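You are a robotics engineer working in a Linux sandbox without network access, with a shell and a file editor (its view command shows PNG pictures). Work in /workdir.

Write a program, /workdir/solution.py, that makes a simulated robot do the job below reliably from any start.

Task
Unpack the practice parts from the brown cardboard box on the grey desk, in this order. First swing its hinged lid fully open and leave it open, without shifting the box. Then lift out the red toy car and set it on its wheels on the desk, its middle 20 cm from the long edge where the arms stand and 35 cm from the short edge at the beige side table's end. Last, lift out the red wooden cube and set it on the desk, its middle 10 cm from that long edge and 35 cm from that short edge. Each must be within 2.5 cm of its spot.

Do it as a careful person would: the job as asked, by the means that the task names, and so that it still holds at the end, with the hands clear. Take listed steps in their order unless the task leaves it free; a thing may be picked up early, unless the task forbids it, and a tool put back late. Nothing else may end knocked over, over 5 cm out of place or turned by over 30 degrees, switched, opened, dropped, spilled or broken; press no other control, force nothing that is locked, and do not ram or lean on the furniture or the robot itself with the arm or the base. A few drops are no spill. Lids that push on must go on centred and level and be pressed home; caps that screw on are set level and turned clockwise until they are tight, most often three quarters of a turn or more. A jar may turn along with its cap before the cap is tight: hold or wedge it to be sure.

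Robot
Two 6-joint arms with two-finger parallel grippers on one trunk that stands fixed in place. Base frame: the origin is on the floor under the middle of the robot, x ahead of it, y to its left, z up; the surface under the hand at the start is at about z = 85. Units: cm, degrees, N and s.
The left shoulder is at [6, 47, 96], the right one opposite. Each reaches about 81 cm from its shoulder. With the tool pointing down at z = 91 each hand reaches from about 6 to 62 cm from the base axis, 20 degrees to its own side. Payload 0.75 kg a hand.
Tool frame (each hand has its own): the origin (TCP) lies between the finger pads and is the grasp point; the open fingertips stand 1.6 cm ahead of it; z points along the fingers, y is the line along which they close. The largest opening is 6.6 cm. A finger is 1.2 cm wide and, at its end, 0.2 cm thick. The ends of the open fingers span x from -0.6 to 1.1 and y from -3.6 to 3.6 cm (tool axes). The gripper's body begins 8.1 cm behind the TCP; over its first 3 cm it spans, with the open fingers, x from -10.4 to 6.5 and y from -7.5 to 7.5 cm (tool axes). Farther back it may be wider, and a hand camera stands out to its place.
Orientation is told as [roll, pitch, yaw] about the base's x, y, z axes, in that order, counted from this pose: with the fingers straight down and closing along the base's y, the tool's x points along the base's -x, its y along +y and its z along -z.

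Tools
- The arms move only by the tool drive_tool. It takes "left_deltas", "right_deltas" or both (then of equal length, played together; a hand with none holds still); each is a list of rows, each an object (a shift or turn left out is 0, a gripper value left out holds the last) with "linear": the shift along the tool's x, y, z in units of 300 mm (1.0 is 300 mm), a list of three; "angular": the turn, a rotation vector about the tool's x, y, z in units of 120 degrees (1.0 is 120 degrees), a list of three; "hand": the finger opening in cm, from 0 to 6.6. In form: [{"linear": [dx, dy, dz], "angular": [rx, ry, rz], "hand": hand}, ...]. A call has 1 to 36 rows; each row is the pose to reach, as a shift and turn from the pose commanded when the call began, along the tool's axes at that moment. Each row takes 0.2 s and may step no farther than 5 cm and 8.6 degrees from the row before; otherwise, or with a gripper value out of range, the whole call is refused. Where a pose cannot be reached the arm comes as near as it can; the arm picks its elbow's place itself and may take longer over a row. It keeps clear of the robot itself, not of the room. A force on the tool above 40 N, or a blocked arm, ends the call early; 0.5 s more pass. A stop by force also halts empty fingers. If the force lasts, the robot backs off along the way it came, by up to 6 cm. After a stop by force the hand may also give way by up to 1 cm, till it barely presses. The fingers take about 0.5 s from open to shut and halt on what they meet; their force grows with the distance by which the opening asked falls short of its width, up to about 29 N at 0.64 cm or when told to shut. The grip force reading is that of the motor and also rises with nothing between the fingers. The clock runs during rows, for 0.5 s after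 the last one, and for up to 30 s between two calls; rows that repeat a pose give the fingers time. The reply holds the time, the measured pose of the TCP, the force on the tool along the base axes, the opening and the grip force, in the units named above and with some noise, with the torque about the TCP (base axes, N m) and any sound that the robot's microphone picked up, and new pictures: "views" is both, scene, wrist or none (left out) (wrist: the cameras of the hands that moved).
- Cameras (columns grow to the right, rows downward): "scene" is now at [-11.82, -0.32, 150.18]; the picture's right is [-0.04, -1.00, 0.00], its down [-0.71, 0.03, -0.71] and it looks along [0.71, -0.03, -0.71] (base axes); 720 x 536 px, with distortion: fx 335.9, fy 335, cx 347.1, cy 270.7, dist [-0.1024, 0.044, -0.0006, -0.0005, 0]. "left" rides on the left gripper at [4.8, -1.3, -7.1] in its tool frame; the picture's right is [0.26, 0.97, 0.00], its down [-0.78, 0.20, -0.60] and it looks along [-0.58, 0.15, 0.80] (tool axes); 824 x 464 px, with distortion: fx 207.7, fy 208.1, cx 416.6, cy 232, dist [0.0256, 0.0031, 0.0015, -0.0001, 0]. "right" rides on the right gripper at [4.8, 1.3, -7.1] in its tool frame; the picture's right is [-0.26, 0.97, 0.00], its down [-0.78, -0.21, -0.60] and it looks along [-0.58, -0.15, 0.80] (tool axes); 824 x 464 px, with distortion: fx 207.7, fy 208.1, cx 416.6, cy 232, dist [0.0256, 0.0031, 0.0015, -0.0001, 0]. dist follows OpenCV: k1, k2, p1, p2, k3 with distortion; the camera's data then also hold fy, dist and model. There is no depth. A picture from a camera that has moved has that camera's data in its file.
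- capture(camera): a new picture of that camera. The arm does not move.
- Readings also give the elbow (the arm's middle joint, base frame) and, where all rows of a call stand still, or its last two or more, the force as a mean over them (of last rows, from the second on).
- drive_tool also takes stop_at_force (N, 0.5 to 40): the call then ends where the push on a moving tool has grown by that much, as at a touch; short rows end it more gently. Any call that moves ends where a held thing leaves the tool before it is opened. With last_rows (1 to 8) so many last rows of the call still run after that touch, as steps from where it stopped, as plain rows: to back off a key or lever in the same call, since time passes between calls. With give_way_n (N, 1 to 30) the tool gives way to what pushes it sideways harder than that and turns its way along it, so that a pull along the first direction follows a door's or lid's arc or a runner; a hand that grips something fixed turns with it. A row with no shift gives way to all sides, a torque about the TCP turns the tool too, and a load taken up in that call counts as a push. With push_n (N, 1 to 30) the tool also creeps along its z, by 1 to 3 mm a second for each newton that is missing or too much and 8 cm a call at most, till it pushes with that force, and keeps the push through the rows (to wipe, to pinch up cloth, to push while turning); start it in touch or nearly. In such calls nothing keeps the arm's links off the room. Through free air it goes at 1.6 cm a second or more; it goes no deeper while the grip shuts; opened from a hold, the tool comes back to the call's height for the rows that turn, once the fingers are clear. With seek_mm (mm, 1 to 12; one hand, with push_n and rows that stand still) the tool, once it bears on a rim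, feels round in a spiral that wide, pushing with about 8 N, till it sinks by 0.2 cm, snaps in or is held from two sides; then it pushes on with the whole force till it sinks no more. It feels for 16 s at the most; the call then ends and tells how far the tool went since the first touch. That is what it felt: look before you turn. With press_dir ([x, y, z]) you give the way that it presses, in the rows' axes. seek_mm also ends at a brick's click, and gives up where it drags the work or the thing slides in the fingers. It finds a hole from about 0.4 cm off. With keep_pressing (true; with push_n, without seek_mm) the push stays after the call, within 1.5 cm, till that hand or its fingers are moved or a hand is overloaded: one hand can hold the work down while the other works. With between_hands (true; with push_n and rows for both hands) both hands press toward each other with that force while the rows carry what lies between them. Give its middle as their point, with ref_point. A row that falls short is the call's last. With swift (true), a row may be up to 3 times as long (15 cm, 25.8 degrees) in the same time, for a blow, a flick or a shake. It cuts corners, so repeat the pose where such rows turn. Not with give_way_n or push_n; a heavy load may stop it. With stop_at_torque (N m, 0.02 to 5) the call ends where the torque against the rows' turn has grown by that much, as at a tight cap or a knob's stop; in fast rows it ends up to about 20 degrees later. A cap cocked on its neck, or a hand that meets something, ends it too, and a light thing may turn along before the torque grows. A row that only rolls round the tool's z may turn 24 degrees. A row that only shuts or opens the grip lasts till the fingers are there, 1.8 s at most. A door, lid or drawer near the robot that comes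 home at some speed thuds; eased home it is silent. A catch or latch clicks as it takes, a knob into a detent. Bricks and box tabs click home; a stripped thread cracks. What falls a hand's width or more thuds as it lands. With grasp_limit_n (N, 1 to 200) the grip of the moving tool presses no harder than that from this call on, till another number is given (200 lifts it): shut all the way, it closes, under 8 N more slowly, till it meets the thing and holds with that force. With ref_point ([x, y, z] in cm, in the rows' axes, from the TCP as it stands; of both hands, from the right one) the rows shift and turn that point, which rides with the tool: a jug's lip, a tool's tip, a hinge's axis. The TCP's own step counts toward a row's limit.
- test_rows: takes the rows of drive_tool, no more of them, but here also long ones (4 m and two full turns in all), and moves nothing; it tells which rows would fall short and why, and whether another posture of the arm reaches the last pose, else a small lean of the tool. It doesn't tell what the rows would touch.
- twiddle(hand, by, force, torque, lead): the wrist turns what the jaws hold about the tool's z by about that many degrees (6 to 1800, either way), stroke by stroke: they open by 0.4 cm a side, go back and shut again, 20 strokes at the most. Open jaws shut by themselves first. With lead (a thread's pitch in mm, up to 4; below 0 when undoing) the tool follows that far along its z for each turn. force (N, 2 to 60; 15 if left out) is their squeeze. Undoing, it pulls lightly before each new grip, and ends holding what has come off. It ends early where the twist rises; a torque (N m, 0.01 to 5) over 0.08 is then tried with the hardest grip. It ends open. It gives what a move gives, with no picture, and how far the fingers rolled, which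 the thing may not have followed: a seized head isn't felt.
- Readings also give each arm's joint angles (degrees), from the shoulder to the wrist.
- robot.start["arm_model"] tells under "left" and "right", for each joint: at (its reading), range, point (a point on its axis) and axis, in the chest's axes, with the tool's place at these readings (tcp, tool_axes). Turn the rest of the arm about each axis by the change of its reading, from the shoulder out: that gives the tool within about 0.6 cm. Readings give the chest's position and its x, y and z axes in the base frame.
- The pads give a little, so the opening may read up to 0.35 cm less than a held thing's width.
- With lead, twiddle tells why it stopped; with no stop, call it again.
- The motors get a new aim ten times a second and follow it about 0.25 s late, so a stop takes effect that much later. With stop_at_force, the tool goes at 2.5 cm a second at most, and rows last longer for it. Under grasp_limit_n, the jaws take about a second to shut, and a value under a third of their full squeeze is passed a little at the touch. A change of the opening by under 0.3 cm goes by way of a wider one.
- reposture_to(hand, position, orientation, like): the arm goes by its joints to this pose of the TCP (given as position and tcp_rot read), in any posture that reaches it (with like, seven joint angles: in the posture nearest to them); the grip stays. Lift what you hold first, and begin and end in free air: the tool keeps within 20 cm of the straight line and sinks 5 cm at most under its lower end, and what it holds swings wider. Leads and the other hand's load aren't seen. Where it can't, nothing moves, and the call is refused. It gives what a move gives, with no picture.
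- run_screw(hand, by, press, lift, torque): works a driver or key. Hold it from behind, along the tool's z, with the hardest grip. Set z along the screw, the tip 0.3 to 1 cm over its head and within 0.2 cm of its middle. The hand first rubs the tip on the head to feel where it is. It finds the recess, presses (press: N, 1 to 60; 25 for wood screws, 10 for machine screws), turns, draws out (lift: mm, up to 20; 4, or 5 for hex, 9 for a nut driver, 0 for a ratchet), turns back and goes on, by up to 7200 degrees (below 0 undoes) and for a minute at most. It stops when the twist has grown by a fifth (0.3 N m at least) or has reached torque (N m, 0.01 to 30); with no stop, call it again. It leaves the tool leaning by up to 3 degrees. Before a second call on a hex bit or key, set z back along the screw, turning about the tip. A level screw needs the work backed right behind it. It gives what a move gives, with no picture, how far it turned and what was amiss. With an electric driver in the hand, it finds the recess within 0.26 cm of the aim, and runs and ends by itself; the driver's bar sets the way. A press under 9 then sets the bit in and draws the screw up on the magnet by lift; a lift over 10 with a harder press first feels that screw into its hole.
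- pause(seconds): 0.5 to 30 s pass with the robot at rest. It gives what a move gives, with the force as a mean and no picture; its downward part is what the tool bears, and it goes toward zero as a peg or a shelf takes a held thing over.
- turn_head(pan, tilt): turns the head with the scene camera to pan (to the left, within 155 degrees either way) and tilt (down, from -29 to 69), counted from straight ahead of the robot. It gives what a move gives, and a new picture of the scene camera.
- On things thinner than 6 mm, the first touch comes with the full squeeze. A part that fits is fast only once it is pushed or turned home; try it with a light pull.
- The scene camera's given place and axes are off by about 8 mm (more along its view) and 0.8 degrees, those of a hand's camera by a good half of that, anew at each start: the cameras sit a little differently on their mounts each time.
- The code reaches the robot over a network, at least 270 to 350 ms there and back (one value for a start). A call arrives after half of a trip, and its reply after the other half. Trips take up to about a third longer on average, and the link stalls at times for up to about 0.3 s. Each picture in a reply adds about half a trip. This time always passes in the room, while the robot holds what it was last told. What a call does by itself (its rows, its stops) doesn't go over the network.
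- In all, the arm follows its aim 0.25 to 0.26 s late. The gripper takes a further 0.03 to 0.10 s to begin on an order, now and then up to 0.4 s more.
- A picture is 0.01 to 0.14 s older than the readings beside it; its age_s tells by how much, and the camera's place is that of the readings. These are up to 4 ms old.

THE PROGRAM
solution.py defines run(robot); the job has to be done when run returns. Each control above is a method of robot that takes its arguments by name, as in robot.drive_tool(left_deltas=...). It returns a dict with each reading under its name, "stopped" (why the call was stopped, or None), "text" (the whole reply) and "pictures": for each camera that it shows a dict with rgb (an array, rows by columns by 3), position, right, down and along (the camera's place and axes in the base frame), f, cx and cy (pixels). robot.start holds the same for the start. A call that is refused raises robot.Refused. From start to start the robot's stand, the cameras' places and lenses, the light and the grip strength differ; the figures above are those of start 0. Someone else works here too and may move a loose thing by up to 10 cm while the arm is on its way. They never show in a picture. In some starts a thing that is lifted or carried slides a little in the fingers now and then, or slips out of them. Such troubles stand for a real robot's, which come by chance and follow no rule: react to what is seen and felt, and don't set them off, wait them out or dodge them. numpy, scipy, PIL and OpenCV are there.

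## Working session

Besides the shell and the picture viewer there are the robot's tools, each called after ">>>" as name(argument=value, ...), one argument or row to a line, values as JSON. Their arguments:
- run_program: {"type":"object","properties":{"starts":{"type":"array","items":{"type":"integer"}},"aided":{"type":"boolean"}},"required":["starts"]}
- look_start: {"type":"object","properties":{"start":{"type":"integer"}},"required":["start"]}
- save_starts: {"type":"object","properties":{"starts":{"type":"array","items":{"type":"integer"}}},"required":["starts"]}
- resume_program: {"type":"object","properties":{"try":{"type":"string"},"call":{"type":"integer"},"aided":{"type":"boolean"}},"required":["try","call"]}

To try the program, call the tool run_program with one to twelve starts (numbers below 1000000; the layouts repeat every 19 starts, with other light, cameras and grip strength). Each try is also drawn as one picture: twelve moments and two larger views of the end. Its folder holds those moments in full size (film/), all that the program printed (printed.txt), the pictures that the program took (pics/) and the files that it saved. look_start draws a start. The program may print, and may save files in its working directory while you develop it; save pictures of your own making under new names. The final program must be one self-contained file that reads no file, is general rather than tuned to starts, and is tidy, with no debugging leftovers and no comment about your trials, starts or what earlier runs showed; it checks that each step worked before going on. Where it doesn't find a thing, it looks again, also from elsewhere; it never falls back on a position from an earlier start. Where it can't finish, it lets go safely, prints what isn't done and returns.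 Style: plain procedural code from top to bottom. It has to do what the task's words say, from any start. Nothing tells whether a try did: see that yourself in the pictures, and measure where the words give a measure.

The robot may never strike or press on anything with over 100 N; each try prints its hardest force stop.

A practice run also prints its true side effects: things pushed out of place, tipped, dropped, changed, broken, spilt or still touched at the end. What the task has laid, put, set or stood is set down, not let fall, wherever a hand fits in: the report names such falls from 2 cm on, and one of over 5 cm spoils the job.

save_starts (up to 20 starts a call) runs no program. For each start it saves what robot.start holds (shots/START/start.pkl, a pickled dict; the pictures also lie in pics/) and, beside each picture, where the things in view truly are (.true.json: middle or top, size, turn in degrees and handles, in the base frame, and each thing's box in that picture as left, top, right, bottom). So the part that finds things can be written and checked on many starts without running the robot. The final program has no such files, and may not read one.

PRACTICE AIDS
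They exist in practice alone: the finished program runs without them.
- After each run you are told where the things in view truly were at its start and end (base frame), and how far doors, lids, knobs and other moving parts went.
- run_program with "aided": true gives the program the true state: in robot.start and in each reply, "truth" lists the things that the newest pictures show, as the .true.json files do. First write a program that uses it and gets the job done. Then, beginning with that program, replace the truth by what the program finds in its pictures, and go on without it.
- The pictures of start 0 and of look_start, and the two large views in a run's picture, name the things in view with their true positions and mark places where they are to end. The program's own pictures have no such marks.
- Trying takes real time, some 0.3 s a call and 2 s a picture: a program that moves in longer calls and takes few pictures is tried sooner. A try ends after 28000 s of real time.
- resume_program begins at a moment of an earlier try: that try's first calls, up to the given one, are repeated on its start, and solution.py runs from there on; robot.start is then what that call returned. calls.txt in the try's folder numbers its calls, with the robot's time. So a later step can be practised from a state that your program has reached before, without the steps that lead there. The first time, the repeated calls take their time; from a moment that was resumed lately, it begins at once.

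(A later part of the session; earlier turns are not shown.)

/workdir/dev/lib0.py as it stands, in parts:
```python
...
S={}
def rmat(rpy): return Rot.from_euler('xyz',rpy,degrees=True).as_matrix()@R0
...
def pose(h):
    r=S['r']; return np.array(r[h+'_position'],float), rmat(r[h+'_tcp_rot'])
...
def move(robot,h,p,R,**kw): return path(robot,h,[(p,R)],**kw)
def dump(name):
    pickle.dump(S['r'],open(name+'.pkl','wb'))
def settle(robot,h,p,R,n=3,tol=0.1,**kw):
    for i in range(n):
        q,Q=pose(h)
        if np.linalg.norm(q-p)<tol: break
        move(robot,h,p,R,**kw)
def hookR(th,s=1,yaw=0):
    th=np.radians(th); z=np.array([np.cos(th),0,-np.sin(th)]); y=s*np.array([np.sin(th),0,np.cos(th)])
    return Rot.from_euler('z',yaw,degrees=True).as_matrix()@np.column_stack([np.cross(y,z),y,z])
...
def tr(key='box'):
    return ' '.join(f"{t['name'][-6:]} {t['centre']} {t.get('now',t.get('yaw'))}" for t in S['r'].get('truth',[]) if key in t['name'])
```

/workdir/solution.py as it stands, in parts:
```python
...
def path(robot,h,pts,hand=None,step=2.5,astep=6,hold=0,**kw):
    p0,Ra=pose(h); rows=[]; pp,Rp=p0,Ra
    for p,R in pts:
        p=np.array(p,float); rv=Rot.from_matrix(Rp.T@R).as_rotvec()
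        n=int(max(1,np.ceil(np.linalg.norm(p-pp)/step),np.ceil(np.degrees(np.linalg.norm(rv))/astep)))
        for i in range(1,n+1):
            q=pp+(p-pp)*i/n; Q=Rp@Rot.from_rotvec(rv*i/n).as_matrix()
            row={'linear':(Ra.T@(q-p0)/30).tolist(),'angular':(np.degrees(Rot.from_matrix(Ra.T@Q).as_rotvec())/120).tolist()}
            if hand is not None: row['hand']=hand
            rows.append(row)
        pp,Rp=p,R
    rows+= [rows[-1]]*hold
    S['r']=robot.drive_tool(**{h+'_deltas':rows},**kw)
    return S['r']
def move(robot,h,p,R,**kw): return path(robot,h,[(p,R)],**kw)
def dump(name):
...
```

View /workdir/pics/z.png

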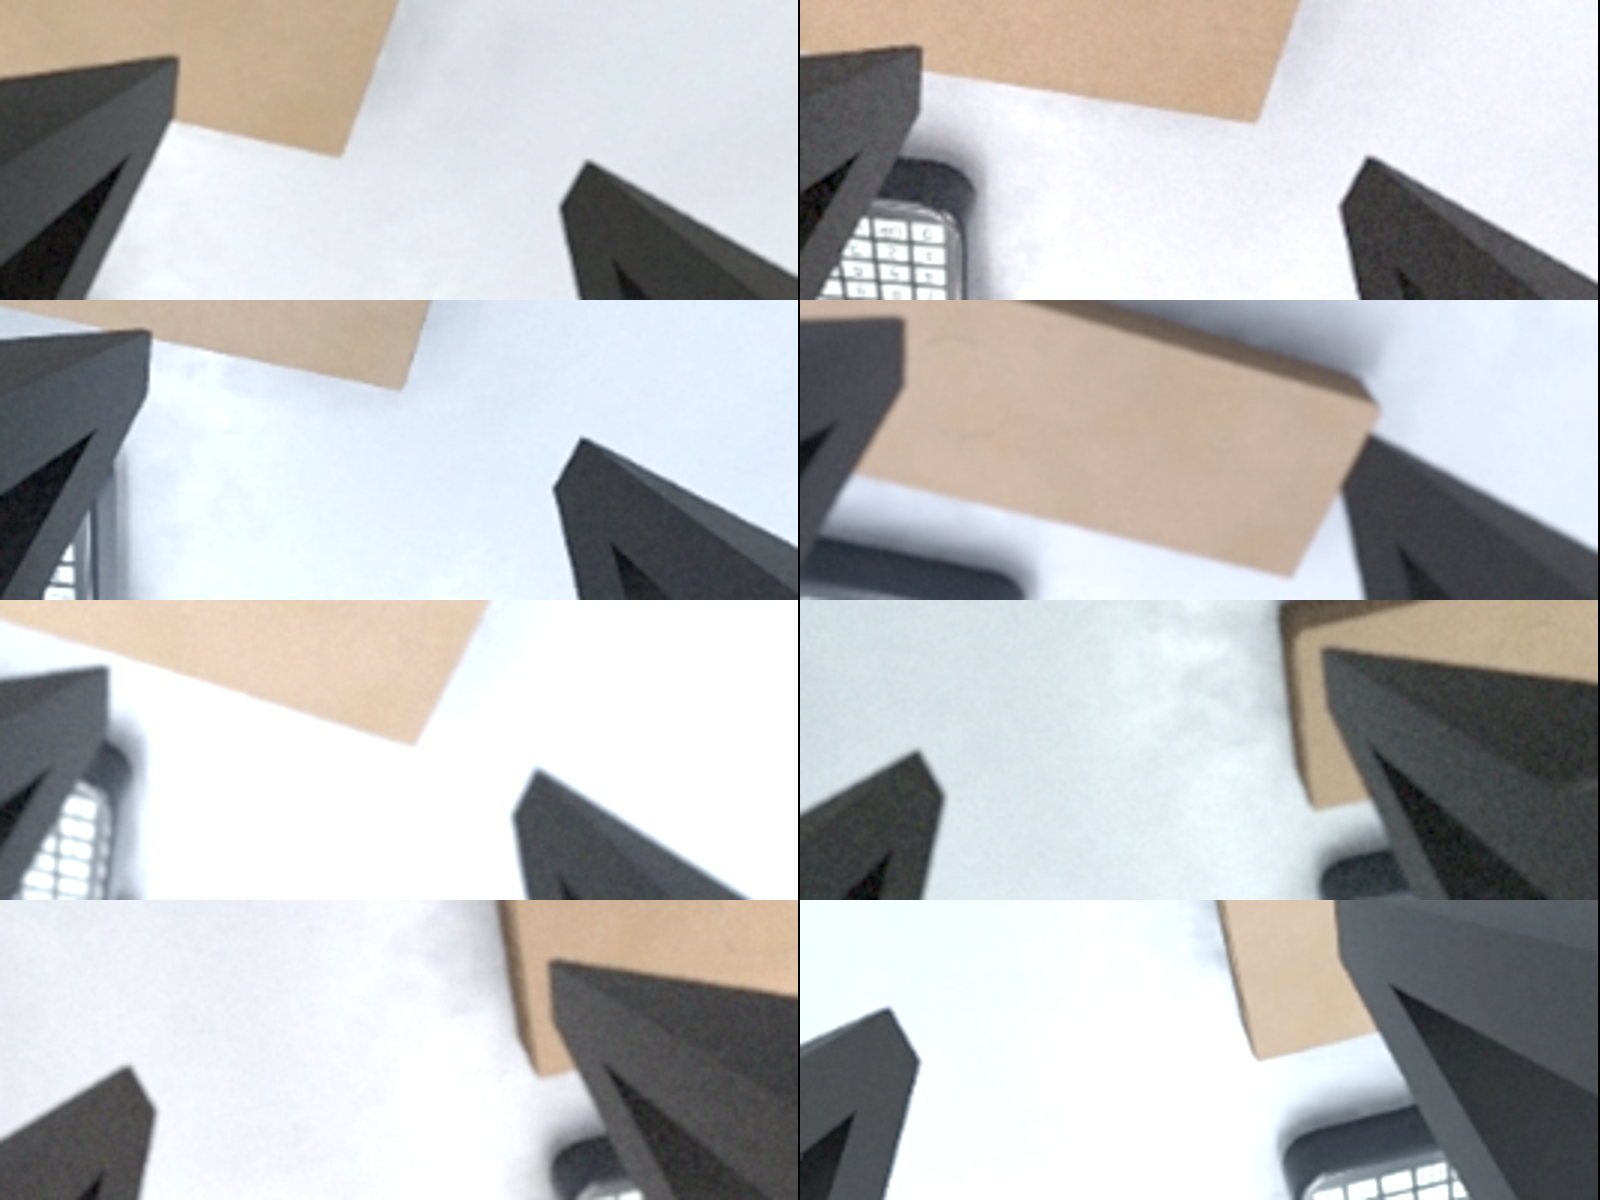

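```bash
cd /workdir; cat > dev/fingerfit.py <<'EOF'
import pickle,numpy as np,cv2
from scipy.spatial.transform import Rotation as Rot
from scipy.optimize import least_squares
np.set_printoptions(precision=3,suppress=True,linewidth=200)
def K(p): return np.array([[p['f'],0,p['cx']],[0,p['fy'],p['cy']],[0,0,1]])
def und(p,px): return cv2.undistortPoints(np.float64(px).reshape(-1,1,2),K(p),np.array(p['dist'])).reshape(-1,2)
D=[]
for i in range(19):
    s=pickle.load(open(f'shots/{i}/start.pkl','rb'))
    for h in ('left','right'):
        p=s['pictures'][h]; R=Rot.from_euler('xyz',s[h+'_tcp_rot'],degrees=True).as_matrix()@np.diag([-1,1,-1])
        c=R.T@(p['position']-s[h+'_position']); M=np.array([p['right'],p['down'],p['along']])@R
        g=cv2.GaussianBlur(p['rgb'].max(2).astype(np.float32),(0,0),0.7)
        lo=cv2.erode(g,np.ones((9,9)));hi=cv2.dilate(g,np.ones((9,9)))
        dark=(g<90).astype(np.uint8)
        cs,_=cv2.findContours(dark,cv2.RETR_LIST,cv2.CHAIN_APPROX_NONE)
        pts=np.vstack(cs).reshape(-1,2)
        pts=pts[(pts[:,0]>250)&(pts[:,0]<580)&(pts[:,1]>130)&(pts[:,1]<330)]
        pts=pts[hi[pts[:,1],pts[:,0]]>130]
        gx=cv2.Sobel(g,cv2.CV_32F,1,0)/8;gy=cv2.Sobel(g,cv2.CV_32F,0,1)/8
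        n=np.stack([gx[pts[:,1],pts[:,0]],gy[pts[:,1],pts[:,0]]],1); m=np.linalg.norm(n,axis=1); n/=m[:,None]+1e-6
        mid=(lo+hi)[pts[:,1],pts[:,0]]/2
        t=np.linspace(-3,3,25); q=pts[:,None]+n[:,None]*t[None,:,None]
        v=cv2.remap(g,q[...,0].astype(np.float32),q[...,1].astype(np.float32),cv2.INTER_LINEAR)
        k=np.abs(v-mid[:,None]).argmin(1)
        e=q[np.arange(len(q)),k]
        D.append(dict(i=i,h=h,c=c,M=M,pts=und(p,e),n=n,p=p))
def finger(v,w=3.305):
    out=[]
    for s in(-1,1):
        P=np.array([[v[0],w+v[1],-0.9],[v[2],w+v[3],1.6],[v[4],w+v[5],1.6],[v[6],w+v[7],-2.0]]); P[:,1]*=s; out.append(P)
    return out
def res(d,x,v,gate):
    M=Rot.from_rotvec(np.radians(x[3:])).as_matrix()@d['M']; c=d['c']+x[:3]
    best=np.full(len(d['pts']),99.)
    for s,P in zip((1,-1),finger(v)):
        Q=(P-c)@M.T; Q=Q[:,:2]/Q[:,2:]
        for a,b in zip(Q[:-1],Q[1:]):
            L=np.linalg.norm(b-a);u=(b-a)/L;n=s*np.array([u[1],-u[0]])
            t=(d['pts']-a)@u; e=(d['pts']-a)@n
            dist=np.hypot(e,np.maximum(0,np.maximum(-t,t-L)))*208*np.sign(e)
            dist[d['n']@n<0.85]=99
            best=np.where(np.abs(dist)<np.abs(best),dist,best)
    return np.clip(best,-gate,gate) if gate else best
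v=np.array([1.3,1.0,0.6,0.1,-0.6,0.0,-1.0,0.0])
X=np.zeros((len(D),6))
for k,d in enumerate(D):
    best=None
    for dx in np.arange(-1,1.1,0.25):
        for dy in np.arange(-1,1.1,0.25):
            for dz in(-0.5,0,0.5):
                x=np.array([dx,dy,dz,0,0,0]); c=np.abs(res(d,x,v,6)).sum()
                if best is None or c<best[0]: best=(c,x)
    X[k]=best[1]
for gate in (8,5,3,2,2):
    sel=[np.abs(res(d,x,v,0))<gate for d,x in zip(D,X)]
    DD=[dict(d,pts=d['pts'][s][::2],n=d['n'][s][::2]) for d,s in zip(D,sel)]
    def f(z):
        v=z[:8];X=z[8:].reshape(-1,6)
        return np.concatenate([res(d,x,v,10)*0.5 for d,x in zip(DD,X)]+[(X/[.4,.4,.4,.35,.35,.35]).ravel(),[(v[5])/0.02,v[7]/0.02,(v[1]-1)/1]])
    from scipy.sparse import lil_matrix
    n=len(f(np.r_[v,X.ravel()])); Sp=lil_matrix((n,8+X.size),dtype=int); Sp[:,:8]=1; r=0
    for k,d in enumerate(DD): Sp[r:r+len(d['pts']),8+6*k:14+6*k]=1; r+=len(d['pts'])
    for k in range(X.size): Sp[r+k,8+k]=1
    o=least_squares(f,np.r_[v,X.ravel()],jac_sparsity=Sp,loss='soft_l1',max_nfev=40,x_scale='jac')
    v=o.x[:8];X=o.x[8:].reshape(-1,6); print(gate,v,np.sqrt(np.mean(o.fun**2))*2,X.mean(0),X.std(0))
for d,x,dd in zip(D,X,DD): print(d['i'],d['h'],x,len(dd['pts']),res(dd,x,v,10).std().round(2))
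EOF
time python3 dev/fingerfit.py
```

```text
8 [ 1.44   1.378  1.067 -0.151  0.09  -0.169 -1.133  0.141] 0.9350697605577083 [-0.011  0.013  0.375 -0.021 -0.012 -0.043] [0.359 0.288 0.378 0.106 0.096 0.285]
5 [ 1.524  1.344  1.173 -0.239  0.219 -0.256 -1.057  0.083] 0.7008770357612883 [-0.013  0.013  0.609 -0.019 -0.01  -0.038] [0.359 0.284 0.373 0.15  0.126 0.289]
3 [ 1.572  1.313  1.227 -0.283  0.287 -0.3   -1.011  0.051] 0.6788233751613858 [-0.012  0.014  0.727 -0.015 -0.001 -0.038] [0.357 0.284 0.37  0.143 0.13  0.289]
2 [ 1.586  1.312  1.247 -0.302  0.31  -0.316 -0.999  0.042] 0.667653783877009 [-0.013  0.014  0.773 -0.012  0.003 -0.042] [0.357 0.284 0.371 0.147 0.136 0.288]
2 [ 1.589  1.325  1.256 -0.309  0.319 -0.323 -1.     0.04 ] 0.6769010274508825 [-0.014  0.014  0.795 -0.013  0.003 -0.038] [0.357 0.284 0.37  0.15  0.139 0.289]
0 left [ 0.22  -0.384  0.726 -0.01  -0.026  0.221] 166 0.33
0 right [0.258 0.216 0.567 0.035 0.095 0.047] 147 0.33
1 left [-0.066  0.237  1.255  0.015 -0.083 -0.134] 161 0.35
1 right [ 0.189  0.018  1.005  0.355  0.015 -0.145] 177 0.45
2 left [-0.202 -0.067  0.884 -0.007 -0.046 -0.234] 174 0.37
2 right [-1.043  0.027  0.692 -0.534  0.226 -0.133] 183 0.38
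3 left [-0.385  0.455  1.357 -0.175  0.031 -0.217] 187 0.3
3 right [ 0.441  0.143  1.203  0.057 -0.025 -0.173] 169 0.39
4 left [ 0.345  0.432  1.042 -0.076 -0.188  0.12 ] 157 0.44
4 right [ 0.052  0.054  0.165 -0.014  0.001  0.175] 159 0.24
5 left [ 0.42   0.519  0.521  0.096  0.004 -0.087] 156 0.28
5 right [-0.123  0.446  1.029 -0.078 -0.042 -0.239] 179 0.4
6 left [ 0.324  0.357  0.71   0.121 -0.132  0.076] 166 0.38
6 right [-0.063 -0.101  0.744 -0.127  0.011 -0.302] 163 0.3
7 left [-0.681 -0.101  0.639 -0.142 -0.157 -0.631] 178 0.38
7 right [ 0.183 -0.013  0.616  0.07   0.104 -0.318] 167 0.37
8 left [-0.286 -0.052  1.712  0.104 -0.032  0.021] 172 0.32
8 right [ 0.052 -0.526  1.219  0.086  0.068  0.33 ] 171 0.37
9 left [-0.344  0.03   1.445 -0.088  0.098 -0.278] 130 0.35
9 right [ 0.097 -0.053  0.943 -0.131  0.114 -0.648] 180 0.29
10 left [-0.49   0.029  0.714 -0.161 -0.249 -0.517] 174 0.41
10 right [-0.143  0.134  0.563 -0.071 -0.035  0.174] 167 0.31
11 left [-0.404  0.161  0.404  0.013  0.011 -0.128] 163 0.31
11 right [ 0.503 -0.17   0.75   0.156  0.078  0.133] 165 0.39
12 left [-0.139  0.21   1.009 -0.037 -0.129  0.331] 165 0.34
12 right [-0.069 -0.435  0.564 -0.117  0.141  0.108] 168 0.31
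13 left [-0.226  0.499  1.176 -0.12  -0.159  0.204] 148 0.39
13 right [-0.031 -0.364  0.375  0.052  0.283  0.035] 162 0.32
14 left [ 0.163 -0.171  0.519 -0.031  0.047 -0.33 ] 163 0.35
14 right [ 0.112 -0.563  1.002 -0.044  0.194 -0.02 ] 169 0.29
15 left [-0.134  0.006  0.908 -0.162 -0.459  0.014] 174 0.43
15 right [ 0.708 -0.241 -0.164  0.2    0.111 -0.191] 147 0.38
16 left [ 0.149 -0.302  0.566  0.118  0.14  -0.036] 154 0.44
16 right [ 0.202 -0.005  0.504  0.012 -0.015  0.558] 161 0.34
17 left [-0.399  0.078  0.395 -0.161 -0.085  0.092] 166 0.36
17 right [ 0.618 -0.171  0.589  0.197 -0.06   0.835] 159 0.41
18 left [ 0.071 -0.256  1.25   0.209  0.162 -0.15 ] 166 0.48
18 right [-0.406  0.468  0.62  -0.109  0.113 -0.011] 166 0.38
real	0m17.224s
user	0m17.198s
sys	0m0.152s
```

```bash
cd /workdir; python3 - <<'EOF'
s=open('dev/fingerfit.py').read()
s=s.replace("[[v[0],w+v[1],-0.9],[v[2],w+v[3],1.6],[v[4],w+v[5],1.6],[v[6],w+v[7],-2.0]]","[[v[0],w+v[1],-0.5],[v[2],w+0.03,v[3]],[v[4],w,v[5]],[v[6],w,-1.5]]")
s=s.replace("v=np.array([1.3,1.0,0.6,0.1,-0.6,0.0,-1.0,0.0])","v=np.array([1.3,1.0,0.6,1.6,-0.6,1.6,-1.0,0.0])")
s=s.replace("[(v[5])/0.02,v[7]/0.02,(v[1]-1)/1]","X.mean(0)/0.005,[v[7]]").replace("loss='soft_l1',","")
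s=s.replace("    for k in range(X.size): Sp[r+k,8+k]=1","    for k in range(X.size): Sp[r+k,8+k]=1\n    Sp[r+X.size:,:]=1")
s=s.replace("for d,x,dd in zip(D,X,DD): print","for d,x,dd in list(zip(D,X,DD))[:6]: print").replace("(8,5,3,2,2)","(6,3,1.5,1.2)").replace("max_nfev=40","max_nfev=8")
open('dev/fingerfit.py','w').write(s)
EOF
time python3 dev/fingerfit.py
```

```text
6 [ 0.926  2.331  0.792  1.9   -0.182  1.867 -0.935  0.   ] 1.499907037496459 [ 0.     0.004  0.081 -0.009 -0.001  0.   ] [0.328 0.306 0.489 0.196 0.504 0.496]
3 [ 0.858  2.448  0.774  1.935 -0.21   1.813 -0.908  0.   ] 1.0250354264703403 [ 0.     0.008  0.039 -0.005 -0.001 -0.001] [0.351 0.312 0.517 0.159 0.49  0.562]
1.5 [ 0.832  2.506  0.789  1.892 -0.192  1.752 -0.904  0.   ] 0.6948574029046501 [ 0.     0.011  0.014 -0.001 -0.002  0.001] [0.357 0.301 0.446 0.127 0.26  0.413]
1.2 [ 0.827  2.517  0.799  1.864 -0.186  1.723 -0.899  0.   ] 0.5747521862543007 [ 0.     0.01   0.007 -0.001 -0.002  0.001] [0.36  0.297 0.388 0.095 0.185 0.373]
0 left [ 0.206 -0.46   0.128  0.01   0.209 -0.266] 120 0.49
0 right [ 0.244  0.248  0.013  0.123 -0.278  0.625] 127 0.5
1 left [-0.078  0.154  0.615  0.089  0.112 -0.394] 141 0.42
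1 right [ 0.146  0.106  0.319 -0.033 -0.16  -0.023] 120 0.5
2 left [-0.232 -0.144  0.172  0.061  0.266 -0.571] 151 0.51
2 right [-0.812 -0.067 -1.024  0.004 -0.218  0.304] 68 0.6
real	0m41.547s
user	0m41.659s
sys	0m0.084s
```

```bash
cd /workdir; cat dev/lib0.py > solution.py; cat >> solution.py <<'EOF'
LOG=[]
def snap(robot,cam,tag):
    truth=S['r'].get('truth')
    r=robot.capture(camera=cam); S['r']=r
    LOG.append(dict(tag=tag,cam=cam,r=r))
def run(robot):
    S['r']=robot.start; S['hands']=['left']
    B=np.array([t for t in robot.start['truth'] if t['name']=='cardboard mailer box'][0]['centre'])
    for h,y in (('right',B[1]-32),('left',B[1]+28)):
        move(robot,h,[B[0],y,97],rmat([0,25,0]),hold=1)
        for w in (6.6,5,3.5,2,6.6):
            move(robot,h,*pose(h),hand=w,hold=2); snap(robot,h,f'finger{w}')
    move(robot,'left',[B[0]-3,B[1]+3,105],rmat([0,0,0])); snap(robot,'left','top')
    R=hookR(37); tip=np.array([0,-3.3,1.6]); W=B[0]-5.2
    def T(x,z): return np.array([W+x,B[1],z])-R@tip
    def tp(): p,Q=pose('left'); return np.round(p+Q@tip-[W,B[1],0],2)
    move(robot,'left',T(-5,98),R); snap(robot,'left','high')
    move(robot,'left',T(-3,91),R); snap(robot,'left','mid')
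    move(robot,'left',T(-2.5,87),R); settle(robot,'left',T(-2.5,87),R); snap(robot,'left','low')
    for z in np.arange(86.5,83,-0.3):
        move(robot,'left',T(-2.5,z),R); print(round(z,1),tp(),S['r']['left_ft_force'])
        if tp()[2]>z+0.4 and z<86: break
    snap(robot,'left','touch'); z=tp()[2]+0.35
    settle(robot,'left',T(-2.5,z),R,n=8,tol=0.12); print('up',tp())
    snap(robot,'left','up')
    for x in list(np.arange(-2,-1,0.5))+list(np.arange(-1,1.6,0.25)):
        move(robot,'left',T(x,z),R); snap(robot,'left',f'x{x}'); print(x,tp(),S['r']['left_ft_force'],tr())
        b=[t for t in S['r']['truth'] if t['name']=='cardboard mailer box']
        if b and b[0]['centre'][0]>B[0]+0.25: break
    pickle.dump(LOG,open('log.pkl','wb'))
EOF
```

```text
(no output)
```

>>> run_program(
  starts=[1,2,3,4,7,8],
  aided=true,
)

```text
start 1: the program crashed; ended at 5 s after 3 calls; force stops 0; side effects: none; picture: runs/007_start1/film.png
truly, at the start (base frame, cm): mailer box lid middle [34.4, 10.0, 89.3], turned to -0.0 degrees (shut 0.0, open 150.0); grey desk front strip top [33.5, 20.0, 85.0], turned -90.0 degrees; cardboard mailer box middle [35.5, 10.0, 87.2], turned -90.0 degrees; pendant reset key middle [60.2, 1.6, 89.7], slid to -0.0 (shut 0.0, open 0.2); teach pendant middle [64.9, 3.7, 88.1], turned -89.0 degrees
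truly, at the end (base frame, cm): mailer box lid middle [34.4, 10.0, 89.3], turned to -0.0 degrees (shut 0.0, open 150.0); grey desk front strip top [33.5, 20.0, 85.0], turned -90.0 degrees; cardboard mailer box middle [35.5, 10.0, 87.2], turned -90.0 degrees; pendant reset key middle [60.2, 1.6, 89.7], slid to -0.0 (shut 0.0, open 0.2); note pad middle [73.5, -23.1, 85.3], turned -90.0 degrees; teach pendant middle [64.9, 3.7, 88.1], turned -89.0 degrees
truly, parts that move: mailer box lid turns from 0 (shut) to 150 (open) degrees: -0 at the start, -0 to -0 on the way, -0 at the end; pendant reset key slides from 0 (shut) to 2 (open) mm: -0 at the start, -0 to -0 on the way, -0 at the end
Traceback (most recent call last):
  File "solution.py", line 58, in run
    move(robot,h,*pose(h),hand=w,hold=2); snap(robot,h,f'finger{w}')
                  ~~~~^^^
  File "solution.py", line 8, in pose
    r=S['r']; return np.array(r[h+'_position'],float), rmat(r[h+'_tcp_rot'])
                              ~^^^^^^^^^^^^^^^
KeyError: 'right_position'

start 2: the program crashed; ended at 5 s after 3 calls; force stops 0; side effects: none; picture: runs/007_start2/film.png
truly, at the start (base frame, cm): mailer box lid middle [34.4, 15.0, 89.3], turned to -0.0 degrees (shut 0.0, open 150.0); grey desk front strip top [33.5, 25.0, 85.0], turned -90.0 degrees; cardboard mailer box middle [35.5, 15.0, 87.2], turned -90.0 degrees; pendant reset key middle [60.2, 6.6, 89.7], slid to -0.0 (shut 0.0, open 0.2); teach pendant middle [64.9, 8.7, 88.1], turned -89.0 degrees
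truly, at the end (base frame, cm): mailer box lid middle [34.4, 15.0, 89.3], turned to -0.0 degrees (shut 0.0, open 150.0); grey desk front strip top [33.5, 25.0, 85.0], turned -90.0 degrees; cardboard mailer box middle [35.5, 15.0, 87.2], turned -90.0 degrees; pendant reset key middle [60.2, 6.6, 89.7], slid to -0.0 (shut 0.0, open 0.2); note pad middle [73.5, -18.1, 85.3], turned -90.0 degrees; teach pendant middle [64.9, 8.7, 88.1], turned -89.0 degrees
truly, parts that move: mailer box lid turns from 0 (shut) to 150 (open) degrees: -0 at the start, -0 to -0 on the way, -0 at the end; pendant reset key slides from 0 (shut) to 2 (open) mm: -0 at the start, -0 to -0 on the way, -0 at the end
Traceback (most recent call last):
  File "solution.py", line 58, in run
    move(robot,h,*pose(h),hand=w,hold=2); snap(robot,h,f'finger{w}')
                  ~~~~^^^
  File "solution.py", line 8, in pose
    r=S['r']; return np.array(r[h+'_position'],float), rmat(r[h+'_tcp_rot'])
                              ~^^^^^^^^^^^^^^^
KeyError: 'right_position'

start 3: the program crashed; ended at 5 s after 3 calls; force stops 0; side effects: none; picture: runs/007_start3/film.png
truly, at the start (base frame, cm): mailer box lid middle [39.4, 15.0, 89.3], turned to -0.0 degrees (shut 0.0, open 150.0); grey desk front strip top [38.5, 25.0, 85.0], turned -90.0 degrees; cardboard mailer box middle [40.5, 15.0, 87.2], turned -90.0 degrees; pendant reset key middle [65.2, 6.6, 89.7], slid to -0.0 (shut 0.0, open 0.2)
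truly, at the end (base frame, cm): mailer box lid middle [39.4, 15.0, 89.3], turned to -0.0 degrees (shut 0.0, open 150.0); cardboard mailer box middle [40.5, 15.0, 87.2], turned -90.0 degrees; pendant reset key middle [65.2, 6.6, 89.7], slid to -0.0 (shut 0.0, open 0.2); note pad middle [78.5, -18.1, 85.3], turned -90.0 degrees; teach pendant middle [69.9, 8.7, 88.1], turned -89.0 degrees
truly, parts that move: mailer box lid turns from 0 (shut) to 150 (open) degrees: -0 at the start, -0 to -0 on the way, -0 at the end; pendant reset key slides from 0 (shut) to 2 (open) mm: -0 at the start, -0 to -0 on the way, -0 at the end
Traceback (most recent call last):
  File "solution.py", line 58, in run
    move(robot,h,*pose(h),hand=w,hold=2); snap(robot,h,f'finger{w}')
                  ~~~~^^^
  File "solution.py", line 8, in pose
    r=S['r']; return np.array(r[h+'_position'],float), rmat(r[h+'_tcp_rot'])
                              ~^^^^^^^^^^^^^^^
KeyError: 'right_position'

start 4: the program crashed; ended at 5 s after 3 calls; force stops 0; side effects: none; picture: runs/007_start4/film.png
truly, at the start (base frame, cm): mailer box lid middle [34.4, 10.0, 89.3], turned to -0.0 degrees (shut 0.0, open 150.0); grey desk front strip top [33.5, 20.0, 85.0], turned -90.0 degrees; cardboard mailer box middle [35.5, 10.0, 87.2], turned -90.0 degrees; pendant reset key middle [60.2, 1.6, 89.7], slid to -0.0 (shut 0.0, open 0.2); teach pendant middle [64.9, 3.7, 88.1], turned -89.0 degrees
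truly, at the end (base frame, cm): mailer box lid middle [34.4, 10.0, 89.3], turned to -0.0 degrees (shut 0.0, open 150.0); grey desk front strip top [33.5, 20.0, 85.0], turned -90.0 degrees; cardboard mailer box middle [35.5, 10.0, 87.2], turned -90.0 degrees; pendant reset key middle [60.2, 1.6, 89.7], slid to -0.0 (shut 0.0, open 0.2); note pad middle [73.5, -23.1, 85.3], turned -90.0 degrees; teach pendant middle [64.9, 3.7, 88.1], turned -89.0 degrees
truly, parts that move: mailer box lid turns from 0 (shut) to 150 (open) degrees: -0 at the start, -0 to -0 on the way, -0 at the end; pendant reset key slides from 0 (shut) to 2 (open) mm: -0 at the start, -0 to -0 on the way, -0 at the end
Traceback (most recent call last):
  File "solution.py", line 58, in run
    move(robot,h,*pose(h),hand=w,hold=2); snap(robot,h,f'finger{w}')
                  ~~~~^^^
  File "solution.py", line 8, in pose
    r=S['r']; return np.array(r[h+'_position'],float), rmat(r[h+'_tcp_rot'])
                              ~^^^^^^^^^^^^^^^
KeyError: 'right_position'

start 7: the program crashed; ended at 5 s after 3 calls; force stops 0; side effects: none; picture: runs/007_start7/film.png
truly, at the start (base frame, cm): mailer box lid middle [34.4, 10.0, 89.3], turned to -0.0 degrees (shut 0.0, open 150.0); grey desk front strip top [33.5, 20.0, 85.0], turned -90.0 degrees; cardboard mailer box middle [35.5, 10.0, 87.2], turned -90.0 degrees; pendant reset key middle [60.2, 1.6, 89.7], slid to -0.0 (shut 0.0, open 0.2); teach pendant middle [64.9, 3.7, 88.1], turned -89.0 degrees
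truly, at the end (base frame, cm): mailer box lid middle [34.4, 10.0, 89.3], turned to -0.0 degrees (shut 0.0, open 150.0); grey desk front strip top [33.5, 20.0, 85.0], turned -90.0 degrees; cardboard mailer box middle [35.5, 10.0, 87.2], turned -90.0 degrees; pendant reset key middle [60.2, 1.6, 89.7], slid to -0.0 (shut 0.0, open 0.2); note pad middle [73.5, -23.1, 85.3], turned -90.0 degrees; teach pendant middle [64.9, 3.7, 88.1], turned -89.0 degrees
truly, parts that move: mailer box lid turns from 0 (shut) to 150 (open) degrees: -0 at the start, -0 to -0 on the way, -0 at the end; pendant reset key slides from 0 (shut) to 2 (open) mm: -0 at the start, -0 to -0 on the way, -0 at the end
Traceback (most recent call last):
  File "solution.py", line 58, in run
    move(robot,h,*pose(h),hand=w,hold=2); snap(robot,h,f'finger{w}')
                  ~~~~^^^
  File "solution.py", line 8, in pose
    r=S['r']; return np.array(r[h+'_position'],float), rmat(r[h+'_tcp_rot'])
                              ~^^^^^^^^^^^^^^^
KeyError: 'right_position'

start 8: the program crashed; ended at 5 s after 3 calls; force stops 0; side effects: none; picture: runs/007_start8/film.png
truly, at the start (base frame, cm): mailer box lid middle [34.4, 15.0, 89.3], turned to -0.0 degrees (shut 0.0, open 150.0); grey desk front strip top [33.5, 25.0, 85.0], turned -90.0 degrees; cardboard mailer box middle [35.5, 15.0, 87.2], turned -90.0 degrees; pendant reset key middle [60.2, 6.6, 89.7], slid to -0.0 (shut 0.0, open 0.2); teach pendant middle [64.9, 8.7, 88.1], turned -89.0 degrees
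truly, at the end (base frame, cm): mailer box lid middle [34.4, 15.0, 89.3], turned to -0.0 degrees (shut 0.0, open 150.0); grey desk front strip top [33.5, 25.0, 85.0], turned -90.0 degrees; cardboard mailer box middle [35.5, 15.0, 87.2], turned -90.0 degrees; pendant reset key middle [60.2, 6.6, 89.7], slid to -0.0 (shut 0.0, open 0.2); note pad middle [73.5, -18.1, 85.3], turned -90.0 degrees; teach pendant middle [64.9, 8.7, 88.1], turned -89.0 degrees
truly, parts that move: mailer box lid turns from 0 (shut) to 150 (open) degrees: -0 at the start, -0 to -0 on the way, -0 at the end; pendant reset key slides from 0 (shut) to 2 (open) mm: -0 at the start, -0 to -0 on the way, -0 at the end
Traceback (most recent call last):
  File "solution.py", line 58, in run
    move(robot,h,*pose(h),hand=w,hold=2); snap(robot,h,f'finger{w}')
                  ~~~~^^^
  File "solution.py", line 8, in pose
    r=S['r']; return np.array(r[h+'_position'],float), rmat(r[h+'_tcp_rot'])
                              ~^^^^^^^^^^^^^^^
KeyError: 'right_position'
```

```bash
cd /workdir; python3 - <<'EOF'
s=open('solution.py').read()
s=s.replace("r=robot.capture(camera=cam); S['r']=r","r=robot.drive_tool(**{cam+'_deltas':[{'linear':[0,0,0]}]},views='wrist'); S['r']=r")
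s=s.replace("def run(robot):\n","def run(robot):\n    import builtins; f=open('out.txt','w')\n    def print(*a): builtins.print(*a,file=f,flush=True)\n")
open('solution.py','w').write(s)
EOF
```

```text
(no output)
```

>>> run_program(
  starts=[1],
  aided=true,
)

```text
start 1: the program ran to its end; ended at 89 s after 67 calls; force stops 0; side effects: mailer is still touched; picture: runs/008_start1/film.png
truly, at the start (base frame, cm): mailer box lid middle [34.4, 10.0, 89.3], turned to -0.0 degrees (shut 0.0, open 150.0); grey desk front strip top [33.5, 20.0, 85.0], turned -90.0 degrees; cardboard mailer box middle [35.5, 10.0, 87.2], turned -90.0 degrees; pendant reset key middle [60.2, 1.6, 89.7], slid to -0.0 (shut 0.0, open 0.2); teach pendant middle [64.9, 3.7, 88.1], turned -89.0 degrees
truly, at the end (base frame, cm): mailer box lid middle [34.9, 10.0, 89.3], turned to -0.0 degrees (shut 0.0, open 150.0); grey desk front strip top [33.5, 20.0, 85.0], turned -90.0 degrees; cardboard mailer box middle [36.0, 10.0, 87.2], turned -91.0 degrees; pendant reset key middle [60.2, 1.6, 89.7], slid to -0.0 (shut 0.0, open 0.2); teach pendant middle [64.9, 3.7, 88.1], turned -89.0 degrees; note pad middle [73.5, -23.1, 85.3], turned -90.0 degrees
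truly, parts that move: mailer box lid turns from 0 (shut) to 150 (open) degrees: -0 at the start, -0 to -0 on the way, -0 at the end; pendant reset key slides from 0 (shut) to 2 (open) mm: -0 at the start, -0 to -0 on the way, -0 at the end
```

```bash
cd /workdir; d=$(ls -d runs/* | tail -1); ls $d; cat $d/out.txt
```

```text
calls.txt
film
film.png
log.pkl
out.txt
pics
printed.txt
solution.py
86.5 [-2.500e+00  3.000e-02  8.655e+01] [-1.2, -3.5, 5.1]
86.2 [-2.470e+00  4.000e-02  8.612e+01] [-1.4, -1.8, 5.8]
85.9 [-2.440e+00 -7.000e-02  8.592e+01] [-0.8, -3.8, 5.4]
85.6 [-2.460e+00  2.000e-02  8.562e+01] [0.6, 0.1, 3.8]
85.3 [-2.500e+00  6.000e-02  8.529e+01] [0.1, -1.5, 5.9]
85.0 [-2.500e+00 -5.000e-02  8.501e+01] [-0.1, -3.4, 5.0]
84.7 [-2.46e+00 -2.00e-02  8.47e+01] [0.9, -3.7, 5.2]
84.4 [-2.54 -0.   84.47] [1.1, -4.1, 5.4]
84.1 [-2.55 -0.   84.37] [-2.0, 5.7, 9.3]
83.8 [-2.520e+00 -3.000e-02  8.434e+01] [-6.4, 8.1, 19.1]
up [-2.410e+00  1.000e-02  8.451e+01]
-2.0 [-2.18  0.16 84.51] [-0.1, -7.6, -5.7] ox lid [34.4, 10.0, 89.3] -0.0 er box [35.5, 10.0, 87.2] -90.0
-1.5 [-1.59  0.27 84.56] [-2.2, 4.5, -5.0] ox lid [34.4, 10.0, 89.3] -0.0 er box [35.5, 10.0, 87.2] -90.0
-1.0 [-9.700e-01 -3.000e-02  8.491e+01] [-2.5, 5.1, -4.0] ox lid [34.4, 10.0, 89.3] -0.0 er box [35.5, 10.0, 87.2] -90.0
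-0.75 [-0.68 -0.25 85.1 ] [-3.1, 9.1, -0.5] ox lid [34.4, 10.0, 89.3] -0.0 er box [35.5, 10.0, 87.2] -90.0
-0.5 [-0.43 -0.2  85.07] [-2.9, 6.8, 2.9] ox lid [34.4, 10.0, 89.3] -0.0 er box [35.5, 10.0, 87.2] -90.0
-0.25 [-2.40e-01 -8.00e-02  8.49e+01] [-2.2, 5.3, 3.4] ox lid [34.4, 10.0, 89.3] -0.0 er box [35.5, 10.0, 87.2] -90.0
0.0 [-1.000e-01 -8.000e-02  8.466e+01] [-3.3, 5.9, 5.0] ox lid [34.5, 10.0, 89.3] -0.0 er box [35.6, 10.0, 87.2] -90.0
0.25 [2.400e-01 7.000e-02 8.458e+01] [-4.1, 4.6, 3.6] ox lid [34.9, 10.0, 89.3] -0.0 er box [36.0, 10.0, 87.2] -91.0
```

```bash
cd /workdir; python3 - <<'EOF'
s=open('solution.py').read()
s=s.replace("    S['r']=robot.drive_tool(**{h+'_deltas':rows},**kw)\n","    S['r']=robot.drive_tool(**{h+'_deltas':rows},**kw)\n    CALLS.append((h,rows,{k:v for k,v in S['r'].items() if k!='pictures'}))\n")
s=s.replace("S={}\n","S={}\nCALLS=[]\nnp.set_printoptions(precision=2,suppress=True,linewidth=200)\n")
s=s.replace("    pickle.dump(LOG,","    pickle.dump((robot.start,CALLS),open('calls.pkl','wb'))\n    pickle.dump(LOG,")
open('solution.py','w').write(s)
EOF
```

```text
(no output)
```

>>> run_program(
  starts=[2,3,4,9],
  aided=true,
)

```text
start 2: the program ran to its end; ended at 79 s after 60 calls; force stops 0; side effects: mailer is still touched; picture: runs/009_start2/film.png
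truly, at the start (base frame, cm): mailer box lid middle [34.4, 15.0, 89.3], turned to -0.0 degrees (shut 0.0, open 150.0); grey desk front strip top [33.5, 25.0, 85.0], turned -90.0 degrees; cardboard mailer box middle [35.5, 15.0, 87.2], turned -90.0 degrees; pendant reset key middle [60.2, 6.6, 89.7], slid to -0.0 (shut 0.0, open 0.2); teach pendant middle [64.9, 8.7, 88.1], turned -89.0 degrees
truly, at the end (base frame, cm): mailer box lid middle [34.9, 14.9, 89.3], turned to -0.0 degrees (shut 0.0, open 150.0); cardboard mailer box middle [36.0, 14.9, 87.2], turned -90.0 degrees; pendant reset key middle [60.2, 6.6, 89.7], slid to -0.0 (shut 0.0, open 0.2); teach pendant middle [64.9, 8.7, 88.1], turned -89.0 degrees; note pad middle [73.5, -18.1, 85.3], turned -90.0 degrees
truly, parts that move: mailer box lid turns from 0 (shut) to 150 (open) degrees: -0 at the start, -0 to -0 on the way, -0 at the end; pendant reset key slides from 0 (shut) to 2 (open) mm: -0 at the start, -0 to -0 on the way, -0 at the end

start 3: the program ran to its end; ended at 87 s after 67 calls; force stops 0; side effects: mailer is still touched; picture: runs/009_start3/film.png
truly, at the start (base frame, cm): mailer box lid middle [39.4, 15.0, 89.3], turned to -0.0 degrees (shut 0.0, open 150.0); grey desk front strip top [38.5, 25.0, 85.0], turned -90.0 degrees; cardboard mailer box middle [40.5, 15.0, 87.2], turned -90.0 degrees; pendant reset key middle [65.2, 6.6, 89.7], slid to -0.0 (shut 0.0, open 0.2)
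truly, at the end (base frame, cm): mailer box lid middle [39.9, 15.0, 89.3], turned to -0.0 degrees (shut 0.0, open 150.0); grey desk front strip top [38.5, 25.0, 85.0], turned -90.0 degrees; cardboard mailer box middle [40.9, 15.0, 87.2], turned -91.0 degrees; pendant reset key middle [65.2, 6.6, 89.7], slid to -0.0 (shut 0.0, open 0.2); teach pendant middle [69.9, 8.7, 88.1], turned -89.0 degrees; note pad middle [78.5, -18.1, 85.3], turned -90.0 degrees
truly, parts that move: mailer box lid turns from 0 (shut) to 150 (open) degrees: -0 at the start, -0 to -0 on the way, -0 at the end; pendant reset key slides from 0 (shut) to 2 (open) mm: -0 at the start, -0 to -0 on the way, -0 at the end

start 4: the program ran to its end; ended at 95 s after 73 calls; force stops 0; side effects: mailer is still touched; picture: runs/009_start4/film.png
truly, at the start (base frame, cm): mailer box lid middle [34.4, 10.0, 89.3], turned to -0.0 degrees (shut 0.0, open 150.0); grey desk front strip top [33.5, 20.0, 85.0], turned -90.0 degrees; cardboard mailer box middle [35.5, 10.0, 87.2], turned -90.0 degrees; pendant reset key middle [60.2, 1.6, 89.7], slid to -0.0 (shut 0.0, open 0.2); teach pendant middle [64.9, 3.7, 88.1], turned -89.0 degrees
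truly, at the end (base frame, cm): mailer box lid middle [34.7, 10.0, 89.3], turned to -0.0 degrees (shut 0.0, open 150.0); cardboard mailer box middle [35.8, 10.0, 87.2], turned -90.0 degrees; pendant reset key middle [60.2, 1.6, 89.7], slid to -0.0 (shut 0.0, open 0.2); teach pendant middle [64.9, 3.7, 88.1], turned -89.0 degrees; note pad middle [73.5, -23.1, 85.3], turned -90.0 degrees
truly, parts that move: mailer box lid turns from 0 (shut) to 150 (open) degrees: -0 at the start, -0 to -0 on the way, -0 at the end; pendant reset key slides from 0 (shut) to 2 (open) mm: -0 at the start, -0 to -0 on the way, -0 at the end

start 9: the program ran to its end; ended at 93 s after 66 calls; force stops 0; side effects: mailer is still touched; picture: runs/009_start9/film.png
truly, at the start (base frame, cm): mailer box lid middle [39.4, 15.0, 89.3], turned to -0.0 degrees (shut 0.0, open 150.0); grey desk front strip top [38.5, 25.0, 85.0], turned -90.0 degrees; cardboard mailer box middle [40.5, 15.0, 87.2], turned -90.0 degrees; pendant reset key middle [65.2, 6.6, 89.7], slid to -0.0 (shut 0.0, open 0.2)
truly, at the end (base frame, cm): mailer box lid middle [39.8, 14.9, 89.3], turned to -0.0 degrees (shut 0.0, open 150.0); cardboard mailer box middle [40.9, 14.9, 87.2], turned -90.0 degrees; pendant reset key middle [65.2, 6.6, 89.7], slid to -0.0 (shut 0.0, open 0.2); teach pendant middle [69.9, 8.7, 88.1], turned -89.0 degrees; note pad middle [78.5, -18.1, 85.3], turned -90.0 degrees
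truly, parts that move: mailer box lid turns from 0 (shut) to 150 (open) degrees: -0 at the start, -0 to -0 on the way, -0 at the end; pendant reset key slides from 0 (shut) to 2 (open) mm: -0 at the start, -0 to -0 on the way, -0 at the end
```

```bash
cd /workdir; for s in 2 3 4 9; do echo == $s; grep -B3 '^up' runs/009_start$s/out.txt; tail -3 runs/009_start$s/out.txt | sed 's/ox lid.*er box//'; done
cat > dev/ident.py <<'EOF'
import pickle,numpy as np,sys
from scipy.spatial.transform import Rotation as Rot
from scipy.optimize import least_squares
np.set_printoptions(precision=2,suppress=True,linewidth=200)
R0=np.diag([-1.,1,-1])
def rmat(rpy): return Rot.from_euler('xyz',rpy,degrees=True).as_matrix()@R0
J6=[0,1,3,4,5,6]
def fk(m,q):
    R=np.eye(3);t=np.array([0,0,96.]);ax=[];pt=[]
    for j,a in zip(J6,q):
        u=np.array(m['axis'][j]);u=u/np.linalg.norm(u);c=np.array(m['point'][j])
        ax.append(R@u);pt.append(R@c+t)
        Q=Rot.from_rotvec(u*np.radians(a-m['at'][j])).as_matrix()
        t=t+R@(c-Q@c);R=R@Q
    p=R@np.array(m['tcp'])+t; ax=np.array(ax)
    J=np.vstack([np.cross(ax,p-np.array(pt)).T,ax.T])
    return p,R@np.array(m['tool_axes']).T,J
def ik(m,p,R,q):
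    q=np.array(q,float)
    for i in range(20):
        a,A,J=fk(m,q); e=np.r_[p-a,Rot.from_matrix(R@A.T).as_rotvec()]
        q+=np.degrees(np.linalg.solve(J,e))
    return q
import matplotlib
EOF
python3 -c "import matplotlib; print('mpl')"
```

```text
== 2
84.7 [-2.45  0.06 84.75] [-1.3, -2.2, 8.1]
84.4 [-2.46  0.04 84.72] [-3.6, -0.5, 11.9]
84.1 [-2.44  0.04 84.62] [-10.0, 8.9, 23.4]
up [-2.6   0.04 84.78]
-1.5 [-1.51  0.15 85.14] [-2.8, 4.9, -3.7]  [35.5, 15.0, 87.2] -90.0
-1.0 [-1.08 -0.05 85.13] [-3.5, 7.0, -1.4]  [35.6, 15.0, 87.2] -90.0
-0.75 [-0.72 -0.14 85.35] [-5.2, 10.2, 1.4]  [35.9, 14.9, 87.2] -90.0
== 3
85.6 [-2.51 -0.05 85.71] [-2.3, -4.8, 9.5]
85.3 [-2.51 -0.06 85.69] [-4.0, -2.1, 15.1]
85.0 [-2.54 -0.07 85.67] [-10.7, 12.1, 23.7]
up [-2.5   0.27 85.81]
0.0 [-0.01 -0.02 85.98] [-7.2, 10.6, 3.0]  [40.5, 15.0, 87.2] -90.0
0.25 [ 0.23 -0.   86.02] [-7.5, 12.0, 2.5]  [40.7, 15.0, 87.2] -90.0
0.5 [ 0.46  0.06 86.  ] [-7.1, 11.6, 3.7]  [40.9, 15.0, 87.2] -91.0
== 4
85.0 [-2.5  -0.02 85.1 ] [0.1, 3.3, 8.7]
84.7 [-2.52 -0.02 85.08] [-2.0, 4.5, 13.0]
84.4 [-2.49 -0.05 85.01] [-6.1, 9.8, 21.3]
up [-2.57  0.41 85.09]
0.5 [ 0.48 -0.18 85.47] [-5.1, 11.5, 3.3]  [35.5, 10.0, 87.2] -90.0
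0.75 [ 0.72 -0.14 85.42] [-3.3, 4.5, 5.0]  [35.5, 10.0, 87.2] -90.0
1.0 [ 1.01 -0.16 85.41] [-2.8, 2.0, 5.7]  [35.8, 10.0, 87.2] -90.0
== 9
85.9 [-2.53 -0.02 85.91] [-2.6, -1.1, 8.2]
85.6 [-2.5  -0.08 85.9 ] [-5.3, -1.1, 12.1]
85.3 [-2.5  -0.13 85.87] [-10.5, 6.6, 22.6]
up [-2.52  0.23 86.06]
0.0 [-0.03  0.17 86.01] [-5.6, 10.6, 3.7]  [40.5, 15.0, 87.2] -90.0
0.25 [ 0.2  0.1 86.1] [-6.4, 10.7, 3.0]  [40.6, 15.0, 87.2] -90.0
0.5 [ 0.47 -0.12 86.07] [-4.1, 7.7, 2.2]  [40.9, 14.9, 87.2] -90.0Traceback (most recent call last):
  File "<string>", line 1, in <module>
    import matplotlib; print('mpl')
    ^^^^^^^^^^^^^^^^^
ModuleNotFoundError: No module named 'matplotlib'
```

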